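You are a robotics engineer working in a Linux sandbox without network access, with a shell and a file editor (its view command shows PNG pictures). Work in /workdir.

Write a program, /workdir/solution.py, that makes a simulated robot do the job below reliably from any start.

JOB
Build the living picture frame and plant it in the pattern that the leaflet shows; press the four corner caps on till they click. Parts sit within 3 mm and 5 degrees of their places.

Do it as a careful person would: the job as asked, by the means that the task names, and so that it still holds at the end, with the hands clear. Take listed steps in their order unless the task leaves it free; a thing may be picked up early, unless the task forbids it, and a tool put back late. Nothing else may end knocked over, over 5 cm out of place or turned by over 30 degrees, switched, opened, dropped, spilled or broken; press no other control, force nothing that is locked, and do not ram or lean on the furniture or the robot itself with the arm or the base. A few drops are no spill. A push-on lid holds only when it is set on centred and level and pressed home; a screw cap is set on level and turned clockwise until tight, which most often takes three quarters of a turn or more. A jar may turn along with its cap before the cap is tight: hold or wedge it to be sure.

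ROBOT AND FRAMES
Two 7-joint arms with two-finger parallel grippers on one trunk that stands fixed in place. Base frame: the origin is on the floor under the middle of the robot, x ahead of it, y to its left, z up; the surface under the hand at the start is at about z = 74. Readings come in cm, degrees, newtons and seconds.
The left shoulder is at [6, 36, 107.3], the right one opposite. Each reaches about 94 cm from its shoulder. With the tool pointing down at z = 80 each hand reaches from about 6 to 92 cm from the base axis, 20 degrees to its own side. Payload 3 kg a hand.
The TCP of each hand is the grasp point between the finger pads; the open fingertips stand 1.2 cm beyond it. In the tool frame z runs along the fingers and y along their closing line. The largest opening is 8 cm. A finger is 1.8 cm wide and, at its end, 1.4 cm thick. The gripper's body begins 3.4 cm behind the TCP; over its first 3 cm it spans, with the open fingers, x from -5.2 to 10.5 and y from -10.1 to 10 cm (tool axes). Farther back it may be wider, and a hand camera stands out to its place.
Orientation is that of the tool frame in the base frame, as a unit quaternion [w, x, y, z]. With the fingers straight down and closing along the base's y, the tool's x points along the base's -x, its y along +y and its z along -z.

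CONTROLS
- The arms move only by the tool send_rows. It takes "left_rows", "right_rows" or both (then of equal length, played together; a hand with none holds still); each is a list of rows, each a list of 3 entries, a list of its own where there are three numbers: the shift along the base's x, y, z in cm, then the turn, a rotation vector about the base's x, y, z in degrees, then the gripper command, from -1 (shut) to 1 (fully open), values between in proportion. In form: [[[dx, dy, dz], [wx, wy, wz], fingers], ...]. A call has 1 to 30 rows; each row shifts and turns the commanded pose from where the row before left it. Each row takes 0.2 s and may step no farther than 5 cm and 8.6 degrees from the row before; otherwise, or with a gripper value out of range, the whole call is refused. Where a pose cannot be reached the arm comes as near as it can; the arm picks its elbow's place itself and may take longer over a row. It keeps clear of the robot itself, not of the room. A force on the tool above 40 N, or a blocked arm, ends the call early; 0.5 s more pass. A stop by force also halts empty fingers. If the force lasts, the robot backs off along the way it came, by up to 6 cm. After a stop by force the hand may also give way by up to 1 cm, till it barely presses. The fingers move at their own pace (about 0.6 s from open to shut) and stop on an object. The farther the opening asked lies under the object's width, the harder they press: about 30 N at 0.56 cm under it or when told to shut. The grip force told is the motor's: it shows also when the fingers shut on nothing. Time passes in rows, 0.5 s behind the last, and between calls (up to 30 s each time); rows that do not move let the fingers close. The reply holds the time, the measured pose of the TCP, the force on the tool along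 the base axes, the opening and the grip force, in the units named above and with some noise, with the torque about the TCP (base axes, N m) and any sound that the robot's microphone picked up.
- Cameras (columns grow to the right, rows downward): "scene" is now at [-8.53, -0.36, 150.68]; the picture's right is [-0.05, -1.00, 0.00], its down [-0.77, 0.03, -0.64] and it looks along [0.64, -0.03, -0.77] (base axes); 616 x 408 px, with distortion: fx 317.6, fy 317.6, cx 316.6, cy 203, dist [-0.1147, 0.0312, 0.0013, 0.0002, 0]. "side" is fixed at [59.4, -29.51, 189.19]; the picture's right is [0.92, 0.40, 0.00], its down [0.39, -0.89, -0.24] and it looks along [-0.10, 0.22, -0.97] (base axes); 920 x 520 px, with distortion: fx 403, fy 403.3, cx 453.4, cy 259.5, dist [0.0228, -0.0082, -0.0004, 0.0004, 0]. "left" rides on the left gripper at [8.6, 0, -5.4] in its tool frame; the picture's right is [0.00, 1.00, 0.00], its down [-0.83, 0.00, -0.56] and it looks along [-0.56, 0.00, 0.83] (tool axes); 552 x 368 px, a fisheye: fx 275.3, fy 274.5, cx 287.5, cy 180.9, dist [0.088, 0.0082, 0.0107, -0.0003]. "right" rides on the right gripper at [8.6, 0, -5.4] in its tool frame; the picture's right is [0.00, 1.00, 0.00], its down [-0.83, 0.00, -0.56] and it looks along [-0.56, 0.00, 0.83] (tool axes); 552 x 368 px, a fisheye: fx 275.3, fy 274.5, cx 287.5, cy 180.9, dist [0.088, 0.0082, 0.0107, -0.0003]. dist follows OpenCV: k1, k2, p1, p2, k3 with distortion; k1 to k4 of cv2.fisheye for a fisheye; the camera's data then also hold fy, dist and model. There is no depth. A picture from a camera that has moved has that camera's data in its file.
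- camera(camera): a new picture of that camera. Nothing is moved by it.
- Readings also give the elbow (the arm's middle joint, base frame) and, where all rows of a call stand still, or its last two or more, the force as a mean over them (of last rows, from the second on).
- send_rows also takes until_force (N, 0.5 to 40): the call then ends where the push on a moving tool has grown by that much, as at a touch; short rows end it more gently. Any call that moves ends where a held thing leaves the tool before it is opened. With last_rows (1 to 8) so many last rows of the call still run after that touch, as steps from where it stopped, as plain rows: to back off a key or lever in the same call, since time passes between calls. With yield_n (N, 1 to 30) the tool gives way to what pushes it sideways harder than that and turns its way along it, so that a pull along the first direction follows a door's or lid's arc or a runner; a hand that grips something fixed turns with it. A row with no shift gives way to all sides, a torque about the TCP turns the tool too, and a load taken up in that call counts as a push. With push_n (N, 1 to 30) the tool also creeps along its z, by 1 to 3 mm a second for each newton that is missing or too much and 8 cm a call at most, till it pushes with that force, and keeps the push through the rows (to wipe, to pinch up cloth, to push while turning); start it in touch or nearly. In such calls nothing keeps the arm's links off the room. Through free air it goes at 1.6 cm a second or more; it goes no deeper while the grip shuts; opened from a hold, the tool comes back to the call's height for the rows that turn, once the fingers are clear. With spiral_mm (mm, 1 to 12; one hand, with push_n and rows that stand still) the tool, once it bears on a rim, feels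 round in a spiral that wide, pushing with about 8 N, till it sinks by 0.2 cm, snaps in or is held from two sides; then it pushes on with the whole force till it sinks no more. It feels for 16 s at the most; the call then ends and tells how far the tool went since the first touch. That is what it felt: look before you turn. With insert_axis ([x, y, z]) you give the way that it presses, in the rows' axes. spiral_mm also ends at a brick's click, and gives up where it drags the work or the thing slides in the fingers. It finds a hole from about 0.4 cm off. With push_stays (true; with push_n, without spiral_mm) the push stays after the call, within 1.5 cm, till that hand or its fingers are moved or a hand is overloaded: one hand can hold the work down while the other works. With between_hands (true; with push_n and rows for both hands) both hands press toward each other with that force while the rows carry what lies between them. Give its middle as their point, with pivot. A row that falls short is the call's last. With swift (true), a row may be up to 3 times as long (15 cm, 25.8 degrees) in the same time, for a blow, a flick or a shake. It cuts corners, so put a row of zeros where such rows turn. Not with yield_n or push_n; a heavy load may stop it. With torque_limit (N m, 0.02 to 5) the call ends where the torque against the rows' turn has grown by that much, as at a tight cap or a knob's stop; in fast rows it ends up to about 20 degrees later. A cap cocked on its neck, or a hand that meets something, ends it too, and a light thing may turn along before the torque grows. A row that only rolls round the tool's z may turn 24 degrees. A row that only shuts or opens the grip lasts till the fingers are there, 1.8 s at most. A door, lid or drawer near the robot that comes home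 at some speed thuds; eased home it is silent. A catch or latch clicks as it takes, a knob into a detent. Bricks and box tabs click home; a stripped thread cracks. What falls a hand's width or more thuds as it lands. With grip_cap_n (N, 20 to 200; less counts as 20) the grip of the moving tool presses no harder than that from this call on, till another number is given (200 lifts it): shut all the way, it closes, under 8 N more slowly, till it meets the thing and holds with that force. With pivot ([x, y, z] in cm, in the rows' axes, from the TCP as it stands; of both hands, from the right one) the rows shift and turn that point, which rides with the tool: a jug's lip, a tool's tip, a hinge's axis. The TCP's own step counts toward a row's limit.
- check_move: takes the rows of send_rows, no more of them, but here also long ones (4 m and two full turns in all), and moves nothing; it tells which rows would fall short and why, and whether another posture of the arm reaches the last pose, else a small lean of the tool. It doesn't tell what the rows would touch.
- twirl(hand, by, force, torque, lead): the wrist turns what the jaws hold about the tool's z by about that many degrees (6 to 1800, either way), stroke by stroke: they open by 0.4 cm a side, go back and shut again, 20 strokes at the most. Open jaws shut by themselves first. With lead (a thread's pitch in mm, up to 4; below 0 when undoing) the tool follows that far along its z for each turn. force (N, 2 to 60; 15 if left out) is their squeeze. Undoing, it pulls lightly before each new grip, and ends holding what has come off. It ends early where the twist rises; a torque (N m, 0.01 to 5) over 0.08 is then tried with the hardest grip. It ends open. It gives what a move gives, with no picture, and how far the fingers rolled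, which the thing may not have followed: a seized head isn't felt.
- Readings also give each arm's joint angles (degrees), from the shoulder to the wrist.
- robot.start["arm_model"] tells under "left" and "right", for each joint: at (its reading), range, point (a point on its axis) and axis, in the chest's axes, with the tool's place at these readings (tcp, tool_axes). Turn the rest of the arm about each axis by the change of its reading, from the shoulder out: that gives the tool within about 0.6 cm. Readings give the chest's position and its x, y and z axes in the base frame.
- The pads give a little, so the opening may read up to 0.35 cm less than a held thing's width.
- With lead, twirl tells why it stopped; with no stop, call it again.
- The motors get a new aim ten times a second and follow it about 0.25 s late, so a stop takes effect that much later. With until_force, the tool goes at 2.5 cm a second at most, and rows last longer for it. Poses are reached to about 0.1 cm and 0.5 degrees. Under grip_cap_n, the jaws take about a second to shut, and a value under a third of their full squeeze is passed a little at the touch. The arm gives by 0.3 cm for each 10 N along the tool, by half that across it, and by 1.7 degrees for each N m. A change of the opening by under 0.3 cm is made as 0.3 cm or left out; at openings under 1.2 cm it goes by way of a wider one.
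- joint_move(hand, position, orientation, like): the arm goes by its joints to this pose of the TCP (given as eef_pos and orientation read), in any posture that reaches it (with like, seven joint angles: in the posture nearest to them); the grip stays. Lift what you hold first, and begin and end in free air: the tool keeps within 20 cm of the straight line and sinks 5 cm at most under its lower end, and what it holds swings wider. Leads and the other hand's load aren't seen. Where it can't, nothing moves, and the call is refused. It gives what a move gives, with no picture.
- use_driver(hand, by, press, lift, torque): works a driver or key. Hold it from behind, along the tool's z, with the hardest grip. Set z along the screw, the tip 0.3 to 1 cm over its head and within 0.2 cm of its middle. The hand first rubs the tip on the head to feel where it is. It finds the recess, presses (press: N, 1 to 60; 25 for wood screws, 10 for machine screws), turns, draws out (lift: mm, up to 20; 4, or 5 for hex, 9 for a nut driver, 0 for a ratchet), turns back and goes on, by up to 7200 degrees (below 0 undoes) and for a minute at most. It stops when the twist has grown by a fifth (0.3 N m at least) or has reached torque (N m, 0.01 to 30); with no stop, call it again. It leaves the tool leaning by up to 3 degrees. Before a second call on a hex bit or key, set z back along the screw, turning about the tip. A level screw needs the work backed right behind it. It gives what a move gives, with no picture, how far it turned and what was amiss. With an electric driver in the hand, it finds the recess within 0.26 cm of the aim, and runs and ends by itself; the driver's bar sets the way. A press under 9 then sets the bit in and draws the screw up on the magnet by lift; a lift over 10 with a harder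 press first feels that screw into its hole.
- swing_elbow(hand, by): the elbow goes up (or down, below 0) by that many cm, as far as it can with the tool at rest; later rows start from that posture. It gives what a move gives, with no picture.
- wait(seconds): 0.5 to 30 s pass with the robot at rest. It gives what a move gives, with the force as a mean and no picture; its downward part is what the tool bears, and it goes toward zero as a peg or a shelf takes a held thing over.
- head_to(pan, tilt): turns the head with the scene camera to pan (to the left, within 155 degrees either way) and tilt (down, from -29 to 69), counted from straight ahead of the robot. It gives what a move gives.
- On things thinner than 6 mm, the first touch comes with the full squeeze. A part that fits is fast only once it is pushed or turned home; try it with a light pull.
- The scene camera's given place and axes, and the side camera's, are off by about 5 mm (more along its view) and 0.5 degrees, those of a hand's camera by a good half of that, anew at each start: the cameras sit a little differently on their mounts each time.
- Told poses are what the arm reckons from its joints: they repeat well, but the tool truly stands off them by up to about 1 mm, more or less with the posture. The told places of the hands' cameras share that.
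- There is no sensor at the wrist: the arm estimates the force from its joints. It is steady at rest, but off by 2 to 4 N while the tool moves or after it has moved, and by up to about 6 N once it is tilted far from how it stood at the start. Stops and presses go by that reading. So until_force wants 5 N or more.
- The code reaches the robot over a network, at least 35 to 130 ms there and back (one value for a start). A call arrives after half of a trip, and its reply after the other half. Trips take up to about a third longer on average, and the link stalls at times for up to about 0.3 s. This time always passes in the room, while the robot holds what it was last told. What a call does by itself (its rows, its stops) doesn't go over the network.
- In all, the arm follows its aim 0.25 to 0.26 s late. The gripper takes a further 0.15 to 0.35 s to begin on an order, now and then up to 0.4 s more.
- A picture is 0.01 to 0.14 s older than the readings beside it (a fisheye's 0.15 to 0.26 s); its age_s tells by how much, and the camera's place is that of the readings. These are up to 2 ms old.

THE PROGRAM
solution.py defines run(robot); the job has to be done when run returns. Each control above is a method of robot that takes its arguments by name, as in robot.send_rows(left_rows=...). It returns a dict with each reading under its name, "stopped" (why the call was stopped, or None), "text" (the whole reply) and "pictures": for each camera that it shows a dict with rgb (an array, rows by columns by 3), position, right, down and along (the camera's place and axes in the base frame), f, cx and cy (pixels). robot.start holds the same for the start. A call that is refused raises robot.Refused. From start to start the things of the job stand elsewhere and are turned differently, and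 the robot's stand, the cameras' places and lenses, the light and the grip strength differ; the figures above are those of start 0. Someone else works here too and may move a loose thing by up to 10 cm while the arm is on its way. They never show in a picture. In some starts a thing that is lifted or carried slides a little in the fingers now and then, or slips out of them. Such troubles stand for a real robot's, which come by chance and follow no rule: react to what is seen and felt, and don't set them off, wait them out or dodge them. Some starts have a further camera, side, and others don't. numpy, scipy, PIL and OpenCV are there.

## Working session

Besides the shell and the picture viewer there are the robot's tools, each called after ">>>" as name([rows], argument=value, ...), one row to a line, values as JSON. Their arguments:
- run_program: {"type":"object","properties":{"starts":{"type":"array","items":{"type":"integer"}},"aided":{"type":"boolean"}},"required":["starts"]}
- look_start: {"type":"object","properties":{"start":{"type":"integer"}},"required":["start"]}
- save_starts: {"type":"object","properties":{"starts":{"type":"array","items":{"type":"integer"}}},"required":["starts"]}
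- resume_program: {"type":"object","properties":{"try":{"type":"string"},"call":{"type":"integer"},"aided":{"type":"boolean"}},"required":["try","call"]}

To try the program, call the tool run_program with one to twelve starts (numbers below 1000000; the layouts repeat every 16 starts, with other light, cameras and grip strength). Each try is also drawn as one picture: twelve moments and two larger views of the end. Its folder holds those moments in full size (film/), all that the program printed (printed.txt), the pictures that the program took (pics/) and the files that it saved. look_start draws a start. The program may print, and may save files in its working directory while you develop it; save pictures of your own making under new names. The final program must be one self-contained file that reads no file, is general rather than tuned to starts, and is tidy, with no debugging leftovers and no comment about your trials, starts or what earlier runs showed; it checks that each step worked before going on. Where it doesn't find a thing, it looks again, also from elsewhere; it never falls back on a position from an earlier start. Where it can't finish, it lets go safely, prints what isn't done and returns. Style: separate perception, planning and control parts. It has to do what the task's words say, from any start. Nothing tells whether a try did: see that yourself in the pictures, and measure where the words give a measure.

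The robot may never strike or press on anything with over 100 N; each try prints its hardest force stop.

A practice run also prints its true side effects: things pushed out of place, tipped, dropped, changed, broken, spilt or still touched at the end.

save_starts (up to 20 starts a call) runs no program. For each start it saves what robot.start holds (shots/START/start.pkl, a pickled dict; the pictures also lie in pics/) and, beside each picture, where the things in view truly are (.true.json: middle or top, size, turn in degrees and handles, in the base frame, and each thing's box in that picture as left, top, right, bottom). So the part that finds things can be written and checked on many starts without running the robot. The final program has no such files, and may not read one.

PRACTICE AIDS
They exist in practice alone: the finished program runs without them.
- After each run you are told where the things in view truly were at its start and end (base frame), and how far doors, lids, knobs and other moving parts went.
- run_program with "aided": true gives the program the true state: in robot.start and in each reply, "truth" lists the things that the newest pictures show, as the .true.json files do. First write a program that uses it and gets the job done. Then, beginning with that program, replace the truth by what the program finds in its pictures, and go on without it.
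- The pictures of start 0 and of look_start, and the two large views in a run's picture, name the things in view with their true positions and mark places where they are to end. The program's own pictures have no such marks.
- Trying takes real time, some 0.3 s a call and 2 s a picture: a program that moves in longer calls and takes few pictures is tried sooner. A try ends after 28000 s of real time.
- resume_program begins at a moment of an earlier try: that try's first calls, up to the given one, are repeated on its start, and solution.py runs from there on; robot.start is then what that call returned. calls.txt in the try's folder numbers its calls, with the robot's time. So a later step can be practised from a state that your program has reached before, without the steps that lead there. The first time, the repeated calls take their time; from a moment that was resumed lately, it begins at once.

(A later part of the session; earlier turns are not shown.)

```bash
cd /workdir && cat src/60_plan.py
```

```text
# ======================================================================
# Planning
# ======================================================================

HOVER = 6.5             # how far the open hand stays back from a part for the last look
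CARRY_LEVEL = 6.8       # of a carried part's lowest point, over the board
PLUG_DROPS = (2.5, 2.9, 3.3)  # the fingers fit neither into a cell nor between plants: a plug is let go from here
LEAST_GAP = 0.1
HANDS_APART = 1.0
PRESSES_PER_SLOT = 3


def tool_attitude(yaw, pitch=0.0):
    return turn(Z, yaw) @ turn(Y, pitch) @ POINTING_DOWN


def drawn_back(poses, length=HOVER):
    return poses @ shift(0, 0, -length)


class Reach:
    """What one arm can do, by a simple model: a sphere for the wrist and a range for the tool's roll."""

    def __init__(self, shoulder):
        self.shoulder, self.side = np.asarray(shoulder, float), np.sign(shoulder[1])
        self.setbacks = []      # tool poses that did not work out

    def yaw_and_roll(self, poses):
        """The tool's yaw, counted so that the arm can follow it, and the roll that it asks of the wrist."""
        out = drawn_back(poses, 20.7)[..., :3, 3] - self.shoulder
        bearing = np.degrees(np.arctan2(out[..., 1], out[..., 0]))
        axes = poses @ POINTING_DOWN.T
        yaw = np.degrees(np.arctan2(axes[..., 1, 0] - axes[..., 0, 1], axes[..., 0, 0] + axes[..., 1, 1]))
        roll = (yaw - bearing + 45 * self.side + 180) % 360 - 180 - 45 * self.side
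        return bearing + roll, roll

    def strain(self, poses):
        """A cost for each tool pose, endless where the arm cannot take it."""
        out = drawn_back(poses, 20.7)[..., :3, 3] - self.shoulder
        axial = (out * poses[..., :3, 2]).sum(-1)
        stretch = np.hypot(axial, np.sqrt((out * out).sum(-1) - axial ** 2) - 8.8)
        roll, tilt = self.yaw_and_roll(poses)[1], angle_between(poses[..., :3, 2], -Z)
        twist = np.abs(roll + 45 * self.side)
        cost = ((stretch - np.clip(stretch, 28, 65)) / 3.5) ** 2 + (roll / 140) ** 2 + (tilt / 25) ** 2
        cost += (np.maximum(twist - 120, 0) / 20) ** 2
        for setback in self.setbacks:
            cost += 2 * np.exp(-np.square((poses - setback)[..., :3, :] / (0.4, 0.4, 0.4, 2.0)).sum((-2, -1)))
        return np.where((stretch > 23.5) & (stretch < 70.8) & (twist < 152) & (tilt < 56), cost, np.inf)

    def sweep(self, waypoints):
        """Closely spaced poses along straight lines through the waypoints."""
        yaws = self.yaw_and_roll(np.array(waypoints))[0]
        states = np.array([np.r_[pose[:3, 3], rotation_vector(pose @ inverse(tool_attitude(yaw))), yaw]
                           for pose, yaw in zip(waypoints, yaws)])
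        dense = [states[:1]]
        for start, end in zip(states, states[1:]):
            count = int(max(np.linalg.norm((end - start)[:3]), np.linalg.norm((end - start)[3:]) / 3)) + 1
            dense.append(np.linspace(start, end, count + 1)[1:])
        dense = np.concatenate(dense)
        return small_motion(dense[:, :6]) @ tool_attitude(dense[:, 6])


def find_route(reach, start, goal, body, obstacles, inner_x):
    """A free path for the hand and its load: straight, over the top, or round by the robot's side."""
    top = max(start[2, 3], goal[2, 3])
    for rise, inward in [(None, False), *itertools.product((0, 3, 7), (False, True)), (14, True), (22, False)]:
        via = [] if rise is None else [raised(pose, top + rise - pose[2, 3]) for pose in (start, goal)]
        if inward:
            via[1:1] = [shift(min(inner_x - pose[0, 3], 0), 0, 0) @ pose for pose in via]
        path = reach.sweep([start, *via, goal])
        gaps = body.clearance(obstacles, path, 2.5)
        wanted = np.min([gaps[end] - 0.15 + 0.25 * np.linalg.norm(path[:, :3, 3] - path[end, :3, 3], axis=1)
                         for end in (0, -1)], axis=0)
        strain = reach.strain(path)
        if (gaps >= np.minimum(wanted, 1.0)).all() and (np.isfinite(strain).all() or not np.isfinite(strain[0])):
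            return path
    return None


def vantage(reach, target, span, yaw, pitch, obstacles):
    """A tool pose whose camera looks at the target from about this direction and distance, or None."""
    for extra, turned, lowered in sorted(itertools.product((0, 4, 9), (1, 0.6, 0.2), (0, 10, 20, 30, 40)),
                                         key=lambda change: 2 * change[0] + 50 * (1 - change[1]) + change[2]):
        camera = make_pose((tool_attitude(yaw * turned, pitch - lowered) @ CAMERA_MOUNT)[:3, :3], target)
        pose = drawn_back(camera, span + extra) @ inverse(CAMERA_MOUNT)
        if reach.strain(pose) < 7 and hand_boxes(8.0).clearance(obstacles, pose[None])[0] > 1.5:
            return pose
    return None


@dataclass(eq=False)
class Grips:
    """The ways to hold a part across one of its widths: tool poses in its frame, and what speaks against each."""
    width: float
    tools: np.ndarray
    costs: np.ndarray


@cache
def grips_of(kind):
    closings = [[Y]] if kind is PLUG else [[Y], [Z, -Z]]
    return [grips_across(kind, axes) for axes in closings]


def grips_across(kind, closings):
    width = 2 * kind.half @ np.abs(closings[0])
    count = int((kind.half[0] - 0.9) / 0.7)
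    offsets = 0.7 * np.arange(-count, count + 1) if kind.is_slat else np.arange(-2, 3) * 0.3 * kind.half[0] ** 0.5
    tools, costs = [], []
    for closing, lean, (rank, bite) in itertools.product(closings, range(0, 360, 10), enumerate(kind.bites)):
        approach = carry(turn(closing, lean), X)
        if abs(approach[0]) > (0.7 if kind.is_slat else 0.0 if closing[2] else 1.0) + 1e-6:
            continue
        surface = np.min(kind.half / np.maximum(np.abs(approach), 1e-6))
        axes = np.array([np.cross(closing, approach), closing, approach]).T
        sideways, reluctance = (X, 0.2) if kind.is_slat else (axes[:, 0], 4.0)
        for offset in offsets:
            tools.append(make_pose(axes, offset * sideways + approach * (bite - FINGERTIP - surface)))
            costs.append(0.5 * rank + reluctance * offset ** 2 / kind.half[0])
    tools, costs = np.array(tools), np.array(costs)
    pads = [plane_grid(shift(0, side * (width / 2 - 0.3), 0.3) @ turn(X, 90), 0.8, 0.8, 0.2).reshape(-1, 3)
            for side in (-1, 1)]
    contact = np.min([(kind.bearing or kind.body).contain(carry(tools, pad).reshape(-1, 3)).reshape(len(tools), -1).mean(1)
                      for pad in pads], axis=0)
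    end_unseen = carry(inverse(tools), kind.body.corners().reshape(-1, 3))[..., 0].max(1) > 8.35
    costs += 1.0 - contact / contact.max() + 4.0 * end_unseen
    keep = (contact > 0.3 * contact.max()) & ((PALM + CAMERA_BODY).clearance(kind.solid, tools) > 0.15)
    return Grips(width, tools[keep], costs[keep])


def shoulder_grips():
    """Ways to lift a cap that barely shows over the mat's edge, with the lowest corner of the pads."""
    leans = np.arange(-40, 41, 5)
    heights = MAT_THICKNESS + LEAST_GAP + 0.04 + 0.15 * np.abs(np.sin(np.radians(leans))) - CAP.half[2]
    tools = [shift(0, 0, height) @ tool_attitude(0, lean) @ shift(0.75 * np.sign(lean), 0, -FINGERTIP)
             for lean, height in zip(leans, heights)]
    return Grips(2 * CAP.half[1], np.array(tools), np.full(len(tools), 5.0))


@dataclass(eq=False)
class Leg:
    """One hand's share in moving a part: how it holds the part, and where it takes it."""
    arm: "Arm"
    grasp: np.ndarray
    width: float
    opening: float
    goal: np.ndarray
    cost: float
    skew: float = 0.0

    def tool_at(self, part):
        return part.pose @ turn(X, self.skew) @ self.grasp


def release_opening(kind, width):
    return width + (0.3 if kind is PLUG else 0.9)


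def rate_grips(reach, grips, poses, opening, obstacles):
    """For each pose of a part and each grip, what it costs to have the hand there and to come and go."""
    tools = poses[:, None] @ grips.tools
    stages = (tools, drawn_back(tools), raised(tools, HOVER))
    costs, downward = np.full(tools.shape[:2], np.inf), tools[..., 2, 2] < -0.5
    costs[downward] = np.max([reach.strain(stage[downward]) for stage in stages], axis=0)
    near, hand = obstacles.near(poses[:, :3, 3].mean(0), 45), hand_boxes(opening)
    for stage in stages:
        fit = np.isfinite(costs)
        gaps = hand.clearance(near, stage[fit], 1.0)
        costs[fit] += np.where(gaps > LEAST_GAP, 0.25 / (np.abs(gaps) + 0.15) - 0.25 / 1.15, np.inf)
    return costs


def pick_options(arm, part, grips, obstacles):
    """For each grip: the cost of taking the part so, the twin of its pose that is meant, and the opening.

    A slat at the end of the arm's reach is taken askew; the closing fingers then tip it a little.
    """
    kind = part.kind
    ways = [(0, 2.2, 0.0), (0, 1.3, 0.4), (0, 0.7, 1.2)]
    if kind.is_slat and np.linalg.norm((part.place - arm.reach.shoulder)[:2]) > 76:
        ways += [(skew, 3.0, abs(skew) / 6) for skew in (-20, -14, -8, 8, 14, 20)]
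    skews, margins, _ = np.array(ways).T
    eyes = (drawn_back((part.pose @ kind.twins)[:, None] @ grips.tools) @ CAMERA_MOUNT)[..., :3, 3]
    unseen = 3.0 * obstacles.near(part.place, 15).hide(part.place, eyes.reshape(-1, 3)).reshape(eyes.shape[:2])
    costs = np.concatenate([rate_grips(arm.reach, grips, part.pose @ turn(X, skew) @ kind.twins,
                                       grips.width + margin, obstacles) + extra + unseen for skew, margin, extra in ways])
    way, twin = np.divmod(costs.argmin(0), kind.symmetry)
    return costs.min(0) + grips.costs, kind.twins[twin], grips.width + margins[way], skews[way]


def place_options(arm, kind, grips, goals, obstacles):
    """For each grip: the cost of setting the part down so, and the goal that suits it."""
    poses, extras = map(np.array, zip(*goals))
    costs = rate_grips(arm.reach, grips, poses, release_opening(kind, grips.width), obstacles) + extras[:, None]
    return costs.min(0), poses[costs.argmin(0)]


def plan_direct(arms, part, goals, obstacles, makeshifts=()):
    """The best single leg that takes a part to one of the goals, each a pose with a cost; or None."""
    legs = []
    for arm, grips in itertools.product(arms, [*grips_of(part.kind), *makeshifts]):
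        taking, twins, openings, skews = pick_options(arm, part, grips, obstacles)
        if np.isfinite(taking).any():
            placing, poses = place_options(arm, part.kind, grips, goals, obstacles)
            best = (taking + placing).argmin()
            crossing = np.maximum(-arm.reach.side * part.place[1], 0) / 6
            legs.append(Leg(arm, twins[best] @ grips.tools[best], grips.width, openings[best],
                            poses[best] @ inverse(twins[best]), (taking + placing)[best] + crossing, skews[best]))
    return min((leg for leg in legs if np.isfinite(leg.cost)), key=lambda leg: leg.cost, default=None)


def plan_handover(arms, part, goals, obstacles, meeting):
    """Two legs that roll a slat over by passing it from hand to hand at the meeting point; or None."""
    kind, plans = part.kind, []
    for (giver, taker), (given, taken) in itertools.product((arms, arms[::-1]), itertools.permutations(grips_of(kind))):
        taking, twins, openings, skews = pick_options(giver, part, given, obstacles)
        placing, poses = place_options(taker, kind, taken, goals, obstacles)
        if not (np.isfinite(taking).any() and np.isfinite(placing).any()):
            continue
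        opening = taken.width + 2.2
        for yaw, roll in itertools.product(range(0, 360, 45), (45, 135, 225, 315)):
            middle = shift(meeting) @ turn(Z, yaw) @ turn(X, roll)
            costs = []
            for arm, grips, cost in ((giver, given, taking), (taker, taken, placing + taken.costs)):
                tools = middle @ grips.tools
                own_side = drawn_back(tools, 20.7)[:, 1, 3] * arm.reach.side > 4
                costs.append(cost + np.where(own_side, arm.reach.strain(tools), np.inf))
            seconds = np.flatnonzero(np.isfinite(costs[1]))
            for first in np.argsort(costs[0])[:min(25, np.isfinite(costs[0]).sum()) * bool(len(seconds))]:
                other = hand_boxes(given.width + 2.2).moved(given.tools[first])
                gaps = hand_boxes(opening).clearance(other, taken.tools[seconds], 3.0)
                totals = costs[0][first] + costs[1][seconds] + np.where(gaps > HANDS_APART, 3.0 - gaps, np.inf)
                second, twin = seconds[totals.argmin()], twins[first]
                plans.append([Leg(giver, twin @ given.tools[first], given.width, openings[first],
                                  middle @ inverse(twin), totals.min(), skews[first]),
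                              Leg(taker, twin @ taken.tools[second], taken.width, opening,
                                  poses[second] @ inverse(twin), 0.0)])
    return min((legs for legs in plans if np.isfinite(legs[0].cost)), key=lambda legs: legs[0].cost, default=None)


def slot_goals(slot, board):
    drops = PLUG_DROPS if slot.kind is PLUG else (0.0,)
    return [(raised(board @ slot.pose @ twin, drop), 0.6 * rank)
            for rank, drop in enumerate(drops) for twin in slot.kind.twins]


def free_spots(scene, part):
    """Poses of the part upright on free places of the mat, those near the board and the robot first."""
    bench, kind, obstacles = scene.bench, part.kind, scene.obstacles(part)
    x0, x1, y0, y1 = np.add(bench.mat, (5, -5, 6, -6))
    spots = np.array([bench.site @ shift(x, y, kind.half[2] - BOARD_THICKNESS) @ turn(Z, yaw)
                      for x in np.arange(x0, x1, 2.0) for y in np.arange(y0, y1, 2.0)
                      for yaw in ((0, 90) if kind.is_slat else (0,))])
    room = Boxes([shift(0, 0, 2.5)], [(kind.half[0] + 1.5, 4.2, 2.2 + kind.half[2])]) if kind.is_slat \
        else Boxes([shift(0, 0, 2.5)], [(kind.half[0] + 2.5, kind.half[0] + 2.5, 2.2 + kind.half[2])])
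    spots = spots[room.clearance(obstacles, spots, 0.5) > 0]
    local = carry(inverse(bench.site), spots[:, :3, 3])
    ends = carry(inverse(bench.site) @ spots, np.array([X, -X]) * kind.half[0])[..., 0]
    order = np.argsort(np.hypot(local[:, 0] + 8, 0.5 * local[:, 1]) + 0.2 * np.abs(spots[:, 1, 3] - part.place[1]))
    chosen = []
    for spot in spots[order][ends[order].min(1) > bench.mat[0] + 1]:
        if len(chosen) < 8 and all(distance(spot, other) > 6 for other in chosen):
            chosen.append(spot)
    return chosen


def resting_goals(bench, part, spot):
    """Ways to leave a part on a spot so that it ends upright, or at least nearer to that."""
    kind = part.kind
    if kind.is_slat:
        rolls = (90, -90) if part.tilt > 135 else (0,)
        attitudes = [(twin @ turn(X, roll), 0.0) for twin in kind.twins for roll in rolls]
    else:
        tilts = (90, 100, 110, 120) if part.tilt > 135 else (0, 10, 20, 30) if part.tilt > 30 else (0,)
        attitudes = [(turn(Z, yaw) @ turn(Y, side * tilt), 0.8 * rank)
                     for yaw in range(0, 360, 45) for rank, tilt in enumerate(tilts) for side in (-1, 1)]
    return [(grounded(bench, kind, spot @ attitude), cost) for attitude, cost in attitudes]


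def shifting_goals(bench, part, spot):
    """Ways to leave a part on a spot with the same side up; flat if the hand can manage that."""
    goals = []
    for pose, cost in ((laid_flat(bench, part.kind, part.pose), 0.0), (part.pose, 3.0)):
        turned = turned_in_place(make_pose(pose[:3, :3], spot[:3, 3]), turn(Z, np.arange(0, 360, 15)))
        goals += [(goal, cost) for goal in grounded(bench, part.kind, turned)
                  if not part.kind.is_slat or abs(unit(goal[:2, 0]) @ spot[:2, 0]) > 0.99]
    return goals


def with_twins(kind, goals):
    """The goals, each in the two of its like attitudes in which the fingers close most nearly level."""
    return [(twin, cost) for goal, cost in goals for twin in sorted(goal @ kind.twins, key=lambda pose: abs(pose[2, 1]))[:2]]


@dataclass(eq=False)
class Transfer:
    """How a part is to be moved: into a slot, or without one to a better place or attitude."""
    part: Part
    legs: list
    slot: Slot = None


@dataclass(eq=False)
class Press:
    """How a part that stands in the mouth of its slot is to be pushed home with the shut fingertips."""
    part: Part
    arm: "Arm"
    tool: np.ndarray
    depth: float
    slot: Slot


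def plan_straight_in(scene, arms, pairs):
    for slot in dict.fromkeys(slot for slot, _ in pairs):
        plans = [Transfer(part, [leg], slot) for own, part in pairs if own is slot and part.tilt < 45
                 and (leg := plan_direct(arms, part, slot_goals(slot, scene.bench.board), scene.obstacles(part)))]
        if plans:
            return min(plans, key=lambda plan: plan.legs[0].cost)
    return None


def plan_by_stages(scene, arms, slot, part):
    """The first move for a part that one hand cannot take into its slot in one go; or None."""
    bench = scene.bench
    meeting = (np.clip(bench.board[0, 3] - 12, 46, 54), 0.0, bench.level + 15)
    goals, obstacles = slot_goals(slot, bench.board), scene.obstacles(part)
    rolled = part.kind.is_slat and part.tilt > 45
    if rolled and (legs := plan_handover(arms, part, goals, obstacles, meeting)):
        return Transfer(part, legs, slot)
    spots = (spot for spot in free_spots(scene, part) if plan_direct(arms, Part(part.kind, spot), goals, obstacles))
    for spot in itertools.islice(spots, 3):
        resting = resting_goals(bench, part, spot)
        if rolled and (legs := plan_handover(arms, part, resting, obstacles, meeting)):
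            return Transfer(part, legs)
        if not rolled and (leg := plan_direct(arms, part, resting, obstacles)):
            return Transfer(part, [leg])
    return None


def plan_shift(scene, arms, part):
    """A move that takes a part, as it lies, to a free spot; or None."""
    makeshifts = [shoulder_grips()] if part.kind is CAP else []
    for spot in [spot for spot in free_spots(scene, part) if distance(spot, part.pose) > 3][:4]:
        goals = with_twins(part.kind, shifting_goals(scene.bench, part, spot))
        if leg := plan_direct(arms, part, goals, scene.obstacles(part), makeshifts):
            return Transfer(part, [leg])
    return None


def plan_press(scene, arms, slot, part):
    """A push on the highest place of a part's top, if the part stands in the mouth of this slot; or None."""
    seat = scene.bench.board @ slot.pose
    offset, turned = (part.pose - seat)[:3, 3], slot.misfit(scene.bench.board, part.pose)[1]
    if np.linalg.norm(offset[:2]) > (1.2 if part.kind is PLUG else 0.5) or offset[2] > part.kind.entry - 0.5 \
            or turned > (15 if part.kind.is_slat else 30) or slot.presses >= PRESSES_PER_SLOT:
        return None
    x, y, z = part.kind.half
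    spots = rectangle(x - 0.4, y - 0.4, z) if part.kind is PLUG else rectangle(max(x - 2.5, 0), 0, z)
    point = max(carry(part.pose, spots), key=lambda spot: spot[2])
    poses = np.array([drawn_back(shift(point) @ tool_attitude(yaw, pitch), FINGERTIP + 0.016 * abs(pitch))
                      for yaw in range(-90, 91, 15) for pitch in (0, -10, -20, -30)])
    gaps = hand_boxes(0.0).clearance(scene.obstacles(part), raised(poses, 0.4), 1.0)
    costs = np.array([arm.reach.strain(raised(poses, 4)) + arm.reach.strain(poses) for arm in arms])
    costs += np.where(gaps > LEAST_GAP, 1.0 - gaps, np.inf)
    arm, pose = np.unravel_index(costs.argmin(), costs.shape)
    return Press(part, arms[arm], poses[pose], point[2] - seat[2, 3] - z, slot) if np.isfinite(costs.min()) else None


def lies_in_the_way(scene, part):
    """Whether a loose part rests on the board, on the frame or on a part that is wanted now."""
    loose = scene.loose
    beneath = boxes_of(other for other in scene.parts if other is not part
                       and (other not in loose or any(slot.takes(other) for slot in scene.open_slots)))
    beneath += BOARD.solid.moved(scene.bench.board)
    return part.kind.body.clearance(beneath, raised(part.pose, -0.8)[None])[0] < -0.4


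def candidate_plans(scene, arms):
    """What could be done next, the most pressing first; None stands for what cannot be done."""
    for slot in scene.open_slots:
        parts = [slot.part] if slot.part else filter(slot.takes, scene.loose)
        yield from (plan_press(scene, arms, slot, part) for part in parts)
    in_the_way = sorted((part for part in scene.loose if lies_in_the_way(scene, part)), key=lambda part: -part.place[2])
    for parts in [[part] for part in in_the_way] + [scene.loose]:
        pairs = [(slot, part) for slot in scene.open_slots for part in parts if not slot.part and slot.takes(part)]
        yield plan_straight_in(scene, arms, pairs)
        first_slots = {part: slot for slot, part in reversed(pairs)}
        yield from (plan_by_stages(scene, arms, slot, part) for part, slot in first_slots.items())
        yield from (plan_shift(scene, arms, part) for part in (parts if len(parts) == 1 else first_slots))


def plan_next(scene, arms):
    return next(filter(None, candidate_plans(scene, arms)), None)


def plan_lay_down(scene, arm):
    """Where the hand can leave the part that it holds: on a free spot, or else right under it."""
    part, hand = arm.load, hand_boxes(arm.width + 0.9)
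    options = [goal for spot in free_spots(scene, part) for goal in shifting_goals(scene.bench, part, spot)]
    goals, costs = map(np.array, zip(*options, (grounded(scene.bench, part.kind, part.pose), 20.0)))
    gaps = hand.clearance(scene.obstacles(part), goals @ arm.grasp, 0.5)
    return goals[np.argmin(costs + arm.reach.strain(goals @ arm.grasp) - 20 * gaps)]
```

```bash
cd /workdir && cat src/70_control.py src/75_skills.py
```

```text
# ======================================================================
# Control: one arm
# ======================================================================

STRIDE, SWIVEL = 3.2, 7.5   # the longest shift and turn of a row in free air
TOUCH, FIRM = 8.0, 25.0     # newtons
PRESS_STEP = 0.22
GENTLE_GRIP, FULL_GRIP = 20, 200
USUAL_POSTURE = [10, -5, 0, 135, 0, 55, 10]


class Mishap(Exception):
    """A step did not go as planned. It names the place that is worth a new look, and a part that got lost."""

    def __init__(self, message, place=None, lost=None):
        super().__init__(message)
        self.place, self.lost = place, lost


class Stranger(Mishap):
    """Something that is not on the list of parts lies where the hand is to go."""


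def steps_between(poses):
    return np.c_[np.diff(poses[:, :3, 3], axis=0), rotation_vector(poses[1:] @ inverse(poses[:-1]))]


def pace_out(path, stride):
    """The shifts and turns of rows that follow the path, with a soft start and a soft end."""
    steps = steps_between(path)
    effort = np.maximum(np.linalg.norm(steps[:, :3], axis=1) / stride, np.linalg.norm(steps[:, 3:], axis=1) / SWIVEL)
    spent = np.r_[0, np.cumsum(effort + 1e-9)]
    for count in itertools.count(1):
        speeds = np.minimum(0.4 * np.minimum(np.arange(count) + 1, np.arange(count, 0, -1)), 1)
        if speeds.sum() >= spent[-1]:
            break
    marks = np.interp(np.r_[0, np.cumsum(speeds)] * spent[-1] / speeds.sum(), spent, np.arange(len(path)))
    index = np.minimum(marks.astype(int), len(steps) - 1)
    rest = small_motion(steps[index] * (marks - index)[:, None])
    return steps_between(make_pose(rest[:, :3, :3] @ path[index, :3, :3], path[index, :3, 3] + rest[:, :3, 3]))


def part_way(start, end, share):
    step = inverse(start) @ end
    return start @ small_motion(share * np.r_[step[:3, 3], rotation_vector(step)])


def between_pads(kind, pose):
    """Where closing fingers leave a part that had this pose in the tool's frame: centred and square to them."""
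    poses = pose @ kind.twins
    axes = np.concatenate([poses[:, :3, :3], -poses[:, :3, :3]]).transpose(0, 2, 1).reshape(-1, 3)
    pose = turned_in_place(pose, swing(axes[axes[:, 1].argmax()], Y))
    return shift(0, -pose[1, 3], 0) @ pose


class Arm:
    """An arm with its gripper and its camera, and the part that it holds."""

    def __init__(self, robot, name):
        self.robot, self.name = robot, name
        self.reach = Reach(np.add(robot.start["arm_model"][name]["point"][1], robot.start["chest position"]))
        self.eye = Eye()
        self.bias = np.zeros(3)          # where this arm reckons the board to be, less where the scene has it
        self.load, self.grasp, self.held_width = None, np.eye(4), 0.0
        self.heard = ""
        self.read(robot.start)
        self.opening = self.width

    @property
    def body(self):
        """The hand and its load, in the tool's frame."""
        load = self.load.kind.solid.moved(inverse(self.grasp)) if self.load else Boxes()
        return hand_boxes(max(self.width, self.opening)) + load

    def rise_over(self, goal):
        """How far the held part stands over this pose."""
        return (self.load.pose - goal)[2, 3]

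    def read(self, reply):
        attitude = Rotation.from_quat(np.roll(reply[f"{self.name}_orientation"], -1)).as_matrix()
        self.pose = make_pose(attitude, reply[f"{self.name}_eef_pos"])
        self.width, self.force = reply[f"{self.name}_grip_width"], np.array(reply[f"{self.name}_ft_force"])
        self.wound = abs(reply[f"{self.name}_joint angles"][2]) > 42
        self.stopped = reply.get("stopped") or ""
        self.heard += " ".join(line for line in reply.get("text", "").splitlines() if "heard" in line)
        if part := self.load:
            part.pose = self.pose @ inverse(self.grasp)
            if self.width < self.held_width - 0.5 or "left the tool" in self.stopped:
                self.load = None
                raise Mishap(f"the {part.kind.name} slipped out of the fingers", part.place, part)

    def send(self, steps, **options):
        grip = float(np.clip(self.opening / 4 - 1, -1, 1))
        rows = [[step[:3], step[3:], grip] for step in np.asarray(steps, float).tolist()]
        for first in range(0, len(rows), 30):
            self.read(self.robot.send_rows(**{f"{self.name}_rows": rows[first:first + 30]}, **options))
            if self.stopped:
                break

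    def follow(self, path, stride=STRIDE):
        self.send(pace_out(path, stride))
        if not self.stopped and distance(self.pose, path[-1]) > 0.4:
            self.send(pace_out(np.array([self.pose, path[-1]]), stride))
        if self.stopped or distance(self.pose, path[-1]) > 1.0:
            self.reach.setbacks.append(path[-1])
            raise Mishap(f"the {self.name} arm did not get through: {self.stopped or 'it fell short'}")

    def go(self, goal, stride=STRIDE):
        self.follow(np.array([self.pose, goal]), stride)

    def unwind(self, goal):
        """Goes to the goal by the joints, into the arm's usual posture."""
        orientation = np.roll(Rotation.from_matrix(goal[:3, :3]).as_quat(), 1).tolist()
        with suppress(self.robot.Refused):
            self.read(self.robot.joint_move(hand=self.name, position=goal[:3, 3].tolist(), orientation=orientation,
                                            like=USUAL_POSTURE))

    def feel(self, goal, force=TOUCH, stride=0.3):
        """Moves towards the goal until something pushes back this hard; tells whether something did."""
        self.send(pace_out(np.array([self.pose, goal]), stride), until_force=force)
        return bool(self.stopped)

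    def feel_for_way(self, radius_mm):
        """Bears down lightly and feels round in a small spiral until what the hand holds sinks in."""
        self.send(np.zeros((4, 6)), push_n=10, spiral_mm=radius_mm, insert_axis=[0, 0, -1])

    def bear_down(self, force):
        """Presses down until something snaps home or this force is reached, and eases off again."""
        steps, self.stopped = 0, ""
        while "snap" not in self.heard and not self.stopped and steps < 12 and self.force[2] < force:
            self.send([(0, 0, -PRESS_STEP, 0, 0, 0)])
            steps += 1
        if steps > 1 and not self.stopped:
            self.send([(0, 0, (steps - 1) * PRESS_STEP, 0, 0, 0)])

    def settle(self):
        for _ in range(4):
            before = self.pose
            self.read(self.robot.wait(seconds=0.6))
            if distance(before, self.pose) < 0.05:
                break

    def look(self):
        self.settle()
        picture = self.robot.camera(camera=self.name)["pictures"][self.name]
        return View(picture, self.eye, self.pose[:3, 3], self.width)

    def set_opening(self, opening, **options):
        self.opening = opening
        self.send(np.zeros((1, 6)), **options)

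    def take_hold(self, part, width):
        """Shuts the fingers on a part and checks its width."""
        self.set_opening(0.0, grip_cap_n=GENTLE_GRIP if part.kind is PLUG else FULL_GRIP)
        self.settle()
        if not -0.4 < self.width - width < 0.3:
            raise Mishap(f"the fingers did not close on the {part.kind.name}", part.place, part)
        self.load, self.held_width = part, self.width
        self.grasp = inverse(between_pads(part.kind, inverse(self.pose) @ part.pose))

    def let_go(self, opening):
        self.load = None
        self.set_opening(opening)
# ======================================================================
# Control: what the two hands can do
# ======================================================================

NUDGES = np.array([(0, 0, 0), (0, 0, 0), (0.07, 0.07, 0), (-0.07, -0.07, 0)])   # the aims tried for a tight fit
# The last steps down to a slot: their heights, and the share of the arm's error that each takes out.
APPROACH = ((1.5, 1), (1.1, 1), (0.7, 1 / 2), (0.35, 1 / 3))


class Hands:
    """Moves both arms about the scene: to look, to pick parts up and to put them in."""

    def __init__(self, arms, scene):
        self.arms, self.scene, self.bench = arms, scene, scene.bench

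    def other(self, arm):
        return self.arms[arm is self.arms[0]]

    def nearest(self, point):
        return min(self.arms, key=lambda arm: np.linalg.norm(arm.reach.shoulder - point))

    def board_for(self, arm):
        return shift(arm.bias) @ self.bench.board

    def follow_board(self, arm, view, unsure):
        """Corrects the board's pose from a close picture; tells whether the board is still about there."""
        board = self.scene.board_in([view], self.board_for(arm), unsure.grown(0.6))
        if board is not None:
            self.scene.move_board(shift(-arm.bias) @ board)
        return board is not None

    def surroundings(self, arm):
        other = self.other(arm)
        return self.scene.obstacles(arm.load) + self.bench.clutter + other.body.moved(other.pose)

    def route(self, arm, goal):
        return find_route(arm.reach, arm.pose, goal, arm.body, self.surroundings(arm), self.bench.site[0, 3] - 10)

    def travel(self, arm, goal, opening=None):
        if opening is not None:
            arm.opening = opening
        if (path := self.route(arm, goal)) is None:
            raise Mishap(f"there is no free way for the {arm.name} hand")
        arm.follow(path)

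    def unwind(self, arm):
        """If an empty arm has wound its shoulder round, takes its hand into free air and straightens the arm there."""
        if arm.wound and not arm.load:
            free = shift(48, 26 * arm.reach.side, self.bench.level + 30)
            self.travel(arm, turned_in_place(free, arm.pose))
            arm.unwind(free @ POINTING_DOWN)

    def park(self, arm):
        home = shift(37, 38 * arm.reach.side, self.bench.level + 27) @ POINTING_DOWN
        for _ in range(2):
            self.unwind(arm)
            if distance(arm.pose, home) > 2:
                self.travel(arm, home)

    def make_ready(self, arm):
        self.park(self.other(arm))
        self.unwind(arm)

    def look_at(self, arm, target, span, yaw, pitch):
        """A picture of the target from about this distance and direction, as a list that is empty without one."""
        self.make_ready(arm)
        arm.opening = 8.0
        pose = vantage(arm.reach, target, span, yaw, pitch, self.surroundings(arm))
        if pose is None or (path := self.route(arm, pose)) is None:
            return []
        arm.follow(path)
        return [arm.look()]

    def look_around(self, arm, target, span, start=0):
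        """Pictures of the target from four sides."""
        side = arm.reach.side
        directions = ((0, 25), (side * 75, 5), (0, -15), (side * -70, 5))
        return [view for yaw, pitch in directions for view in self.look_at(arm, target, span, yaw + start, pitch)]

    def touch_board(self, arm, board):
        """The height of the board's top, felt with the shut fingers."""
        contact = raised(board @ shift(-3.5, 0, 0) @ POINTING_DOWN, FINGERTIP)
        self.travel(arm, raised(contact, 8), 0.0)
        arm.go(raised(contact, 1.5))
        touched = arm.feel(raised(contact, -1.2), stride=0.2)
        level = arm.pose[2, 3] - FINGERTIP
        arm.go(raised(contact, 8))
        return level if touched and abs(level - board[2, 3]) < 1.0 else None

    def back_off(self, arm, height=HOVER):
        """Takes the hand up, or back along its fingers if they are open and lean far."""
        tilted = not arm.load and angle_between(arm.pose[:3, 2], -Z) > 35
        arm.go(drawn_back(arm.pose, height) if tilted else raised(arm.pose, height), 1.6)

    # ---------------------------------------------------------------- taking a part

    def pick(self, leg, part, wary=True):
        arm, scene = leg.arm, self.scene
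        self.make_ready(arm)
        self.travel(arm, drawn_back(leg.tool_at(part)), leg.opening)
        view, expected = arm.look(), part.pose
        if not scene.track(part, view):
            raise Mishap(f"the {part.kind.name} is no longer where it was", part.place, part)
        if wary and scene.stranger_near(part.place, view):
            raise Stranger(f"something new lies by the {part.kind.name}", part.place)
        tool = leg.tool_at(part)
        free = hand_boxes(leg.opening).clearance(scene.obstacles(part), tool[None])[0] > 0
        if not free or distance(expected, part.pose) > 0.5:
            raise Mishap(f"the {part.kind.name} lies otherwise than planned for")
        self.grasp(leg, part)
        self.lift_out(arm)
        arm.go(raised(arm.pose, max(self.bench.level + CARRY_LEVEL - part.boxes.corners()[..., 2].min(), 1)), 2.0)

    def grasp(self, leg, part):
        arm, tool = leg.arm, leg.tool_at(part)
        arm.go(drawn_back(tool, HOVER - 0.8))
        if arm.feel(drawn_back(tool, 0.6), stride=0.5) or arm.feel(tool) and distance(arm.pose, tool) > 0.25:
            raise Mishap(f"the fingers met something on their way to the {part.kind.name}", part.place)
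        arm.take_hold(part, leg.width)

    def lift_out(self, arm):
        """Lifts the held part a little. If it is stuck in the frame and takes that along, it is put back and let go."""
        part, start = arm.load, arm.pose
        arm.go(raised(start, 1.8), 0.6)
        in_frame = part.kind.is_slat and self.bench.ground(part.place) == self.bench.level
        if in_frame and not self.follow_board(arm, arm.look(), part.boxes):
            arm.feel(start)
            arm.let_go(release_opening(part.kind, arm.width))
            raise Mishap(f"the {part.kind.name} is stuck in the frame", part.place, part)

    def check_load(self, arm):
        """Takes a picture and reads from it how the part sits in the fingers."""
        view = arm.look()
        self.scene.track_held(arm.load, view)
        arm.grasp = inverse(arm.load.pose) @ view.tool
        return view

    def hand_over(self, first, second, part):
        giver, taker = first.arm, second.arm
        self.travel(giver, first.goal @ giver.grasp)
        self.check_load(giver)
        self.travel(taker, drawn_back(second.tool_at(part)), second.opening)
        if not self.scene.track(part, taker.look(), hand_boxes(giver.width).moved(giver.pose)):
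            raise Mishap(f"the {taker.name} hand cannot see the {part.kind.name} that it is to take")
        self.grasp(second, part)
        giver.let_go(first.opening)
        giver.go(drawn_back(giver.pose), 1.6)
        self.park(giver)

    # ---------------------------------------------------------------- putting a part down

    def hover_over(self, arm, goal):
        lowest = arm.load.kind.solid.moved(goal).corners()[..., 2].min()
        self.travel(arm, raised(goal @ arm.grasp, self.bench.level + CARRY_LEVEL - lowest))

    def set_down(self, arm, goal):
        part = arm.load
        self.hover_over(arm, goal)
        arm.go(raised(goal @ arm.grasp, 2.5), 2.0)
        if arm.feel(raised(goal @ arm.grasp, -0.4)):
            arm.go(raised(arm.pose, 0.3))
        arm.let_go(release_opening(part.kind, arm.width))
        self.back_off(arm)

    def line_up(self, arm, slot, goal):
        """Brings the held part just over its way into the slot; turns its goal from the board's frame into the arm's."""
        self.hover_over(arm, self.board_for(arm) @ goal)
        if not self.follow_board(arm, self.check_load(arm), arm.load.boxes):
            raise Mishap("the board is not where it was", self.bench.board[:3, 3])
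        entry = slot.kind.entry + (slot.pose - goal)[2, 3]
        goal = self.board_for(arm) @ goal
        for height, gain in APPROACH:
            aim = raised(goal @ arm.grasp, entry + height)
            if arm.feel(part_way(raised(arm.pose, (aim - arm.pose)[2, 3]), aim, gain), stride=0.5):
                raise Mishap(f"something is in the way of the {slot}", goal[:3, 3])
        return goal

    def put_in(self, arm, slot, goal):
        part, width, slot.tried = arm.load, arm.held_width, True
        seat_it = {LONG_SIDE: self.seat_side, SHORT_SIDE: self.seat_side, CAP: self.seat_cap, PLUG: self.lower_plug,
                   LONG_DIVIDER: self.seat_divider, SHORT_DIVIDER: self.seat_divider}[slot.kind]
        for nudge in NUDGES:
            aim = self.line_up(arm, slot, shift(nudge - PLAY * slot.outwards) @ goal)
            clear, arm.heard = arm.pose[2, 3] + 1.0, ""
            if seat_it(arm, slot, aim):
                break
            self.lift_out(arm)
            arm.go(raised(arm.pose, max(clear - arm.pose[2, 3], 0.3)), 0.6)
        else:
            raise Mishap(f"the {slot} does not go in", aim[:3, 3])
        if slot.kind is CAP and "snap" in arm.heard:
            self.scene.seat(slot, part)
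            slot.clicked = True
        arm.let_go(release_opening(slot.kind, width + 0.05))
        arm.settle()
        self.back_off(arm)
        if not slot.done:
            self.check_seat(arm, slot, part)

    def hangs_level(self, arm):
        """Whether a picture shows the held slat level; one that is caught by one end tips in the fingers."""
        self.check_load(arm)
        return abs(arm.load.pose[2, 0]) * 2 * arm.load.kind.half[0] < 0.6

    def lower_into(self, arm, goal, height=-0.5, drift=np.zeros(3)):
        """Lowers the held part to this height over its goal; if it bears on a rim before, feels round for the way in."""
        kind = arm.load.kind
        caught = arm.feel(shift(drift + Z * (height - arm.rise_over(goal))) @ arm.pose)
        on_rim = caught and 0.3 < arm.rise_over(goal) < kind.entry + 0.3 and "snap" not in arm.heard
        if on_rim and (kind is CAP or self.hangs_level(arm)):
            arm.feel_for_way(2.5)

    def seat_side(self, arm, slot, goal):
        """Threads a side on its pins and slides it down them. Once it is on, it is not pulled back: it might jam."""
        kind, outwards = slot.kind, self.bench.board[:3, :3] @ slot.outwards
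        self.lower_into(arm, goal, kind.entry - 0.3 - 0.04 * kind.half[0])
        depth = kind.entry - arm.rise_over(goal)
        if depth < 0.25 or depth < 1.2 and not self.hangs_level(arm):
            return False
        arm.send([(*(PLAY + 0.06) * outwards, 0, 0, 0)])
        self.lower_into(arm, goal, drift=0.08 * outwards)
        arm.go(raised(arm.pose, 0.15))
        return True

    def seat_divider(self, arm, slot, goal):
        self.lower_into(arm, goal)
        if arm.rise_over(goal) > 0.2:
            return False
        arm.go(raised(arm.pose, 0.25))
        return self.hangs_level(arm)

    def seat_cap(self, arm, slot, goal):
        self.lower_into(arm, goal)
        on_pin = arm.rise_over(goal) < 0.45 or "snap" in arm.heard
        if on_pin:
            arm.bear_down(FIRM)
        return on_pin

    def lower_plug(self, arm, slot, goal):
        if arm.feel(raised(arm.pose, -arm.rise_over(goal))):
            arm.go(raised(arm.pose, 0.3))
        return arm.rise_over(goal) < 0.7

    def check_seat(self, arm, slot, part):
        """Looks whether a part sits in its slot, from other sides too if one picture leaves doubt."""
        views = [arm.look()]
        self.follow_board(arm, views[0], slot.kind.solid.moved(self.bench.board @ slot.pose))
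        board = self.board_for(arm)
        for turned in (None, 60, -60):
            if turned:
                views += self.look_at(arm, raised(board @ slot.pose, 2)[:3, 3], 19, turned, 15)
            if self.scene.examine(slot, part, views, board):
                return self.scene.seat(slot, part)
        raise Mishap(f"the {slot} does not sit in its place", part.place, part)

    def press(self, plan):
        """Sets the shut fingertips on a part and presses it down; tells whether they met it."""
        arm, tool, kind = plan.arm, plan.tool, plan.part.kind
        self.make_ready(arm)
        self.travel(arm, raised(tool, 4), 0.0)
        arm.heard = ""
        touched = arm.feel(raised(tool, -plan.depth - 0.8))
        if touched and kind.is_slat and (arm.pose - tool)[2, 3] + plan.depth > 0.3:
            arm.feel_for_way(2.0)
        if touched and kind is CAP:
            arm.bear_down(FIRM)
        arm.go(raised(tool, HOVER), 1.6)
        return touched
```

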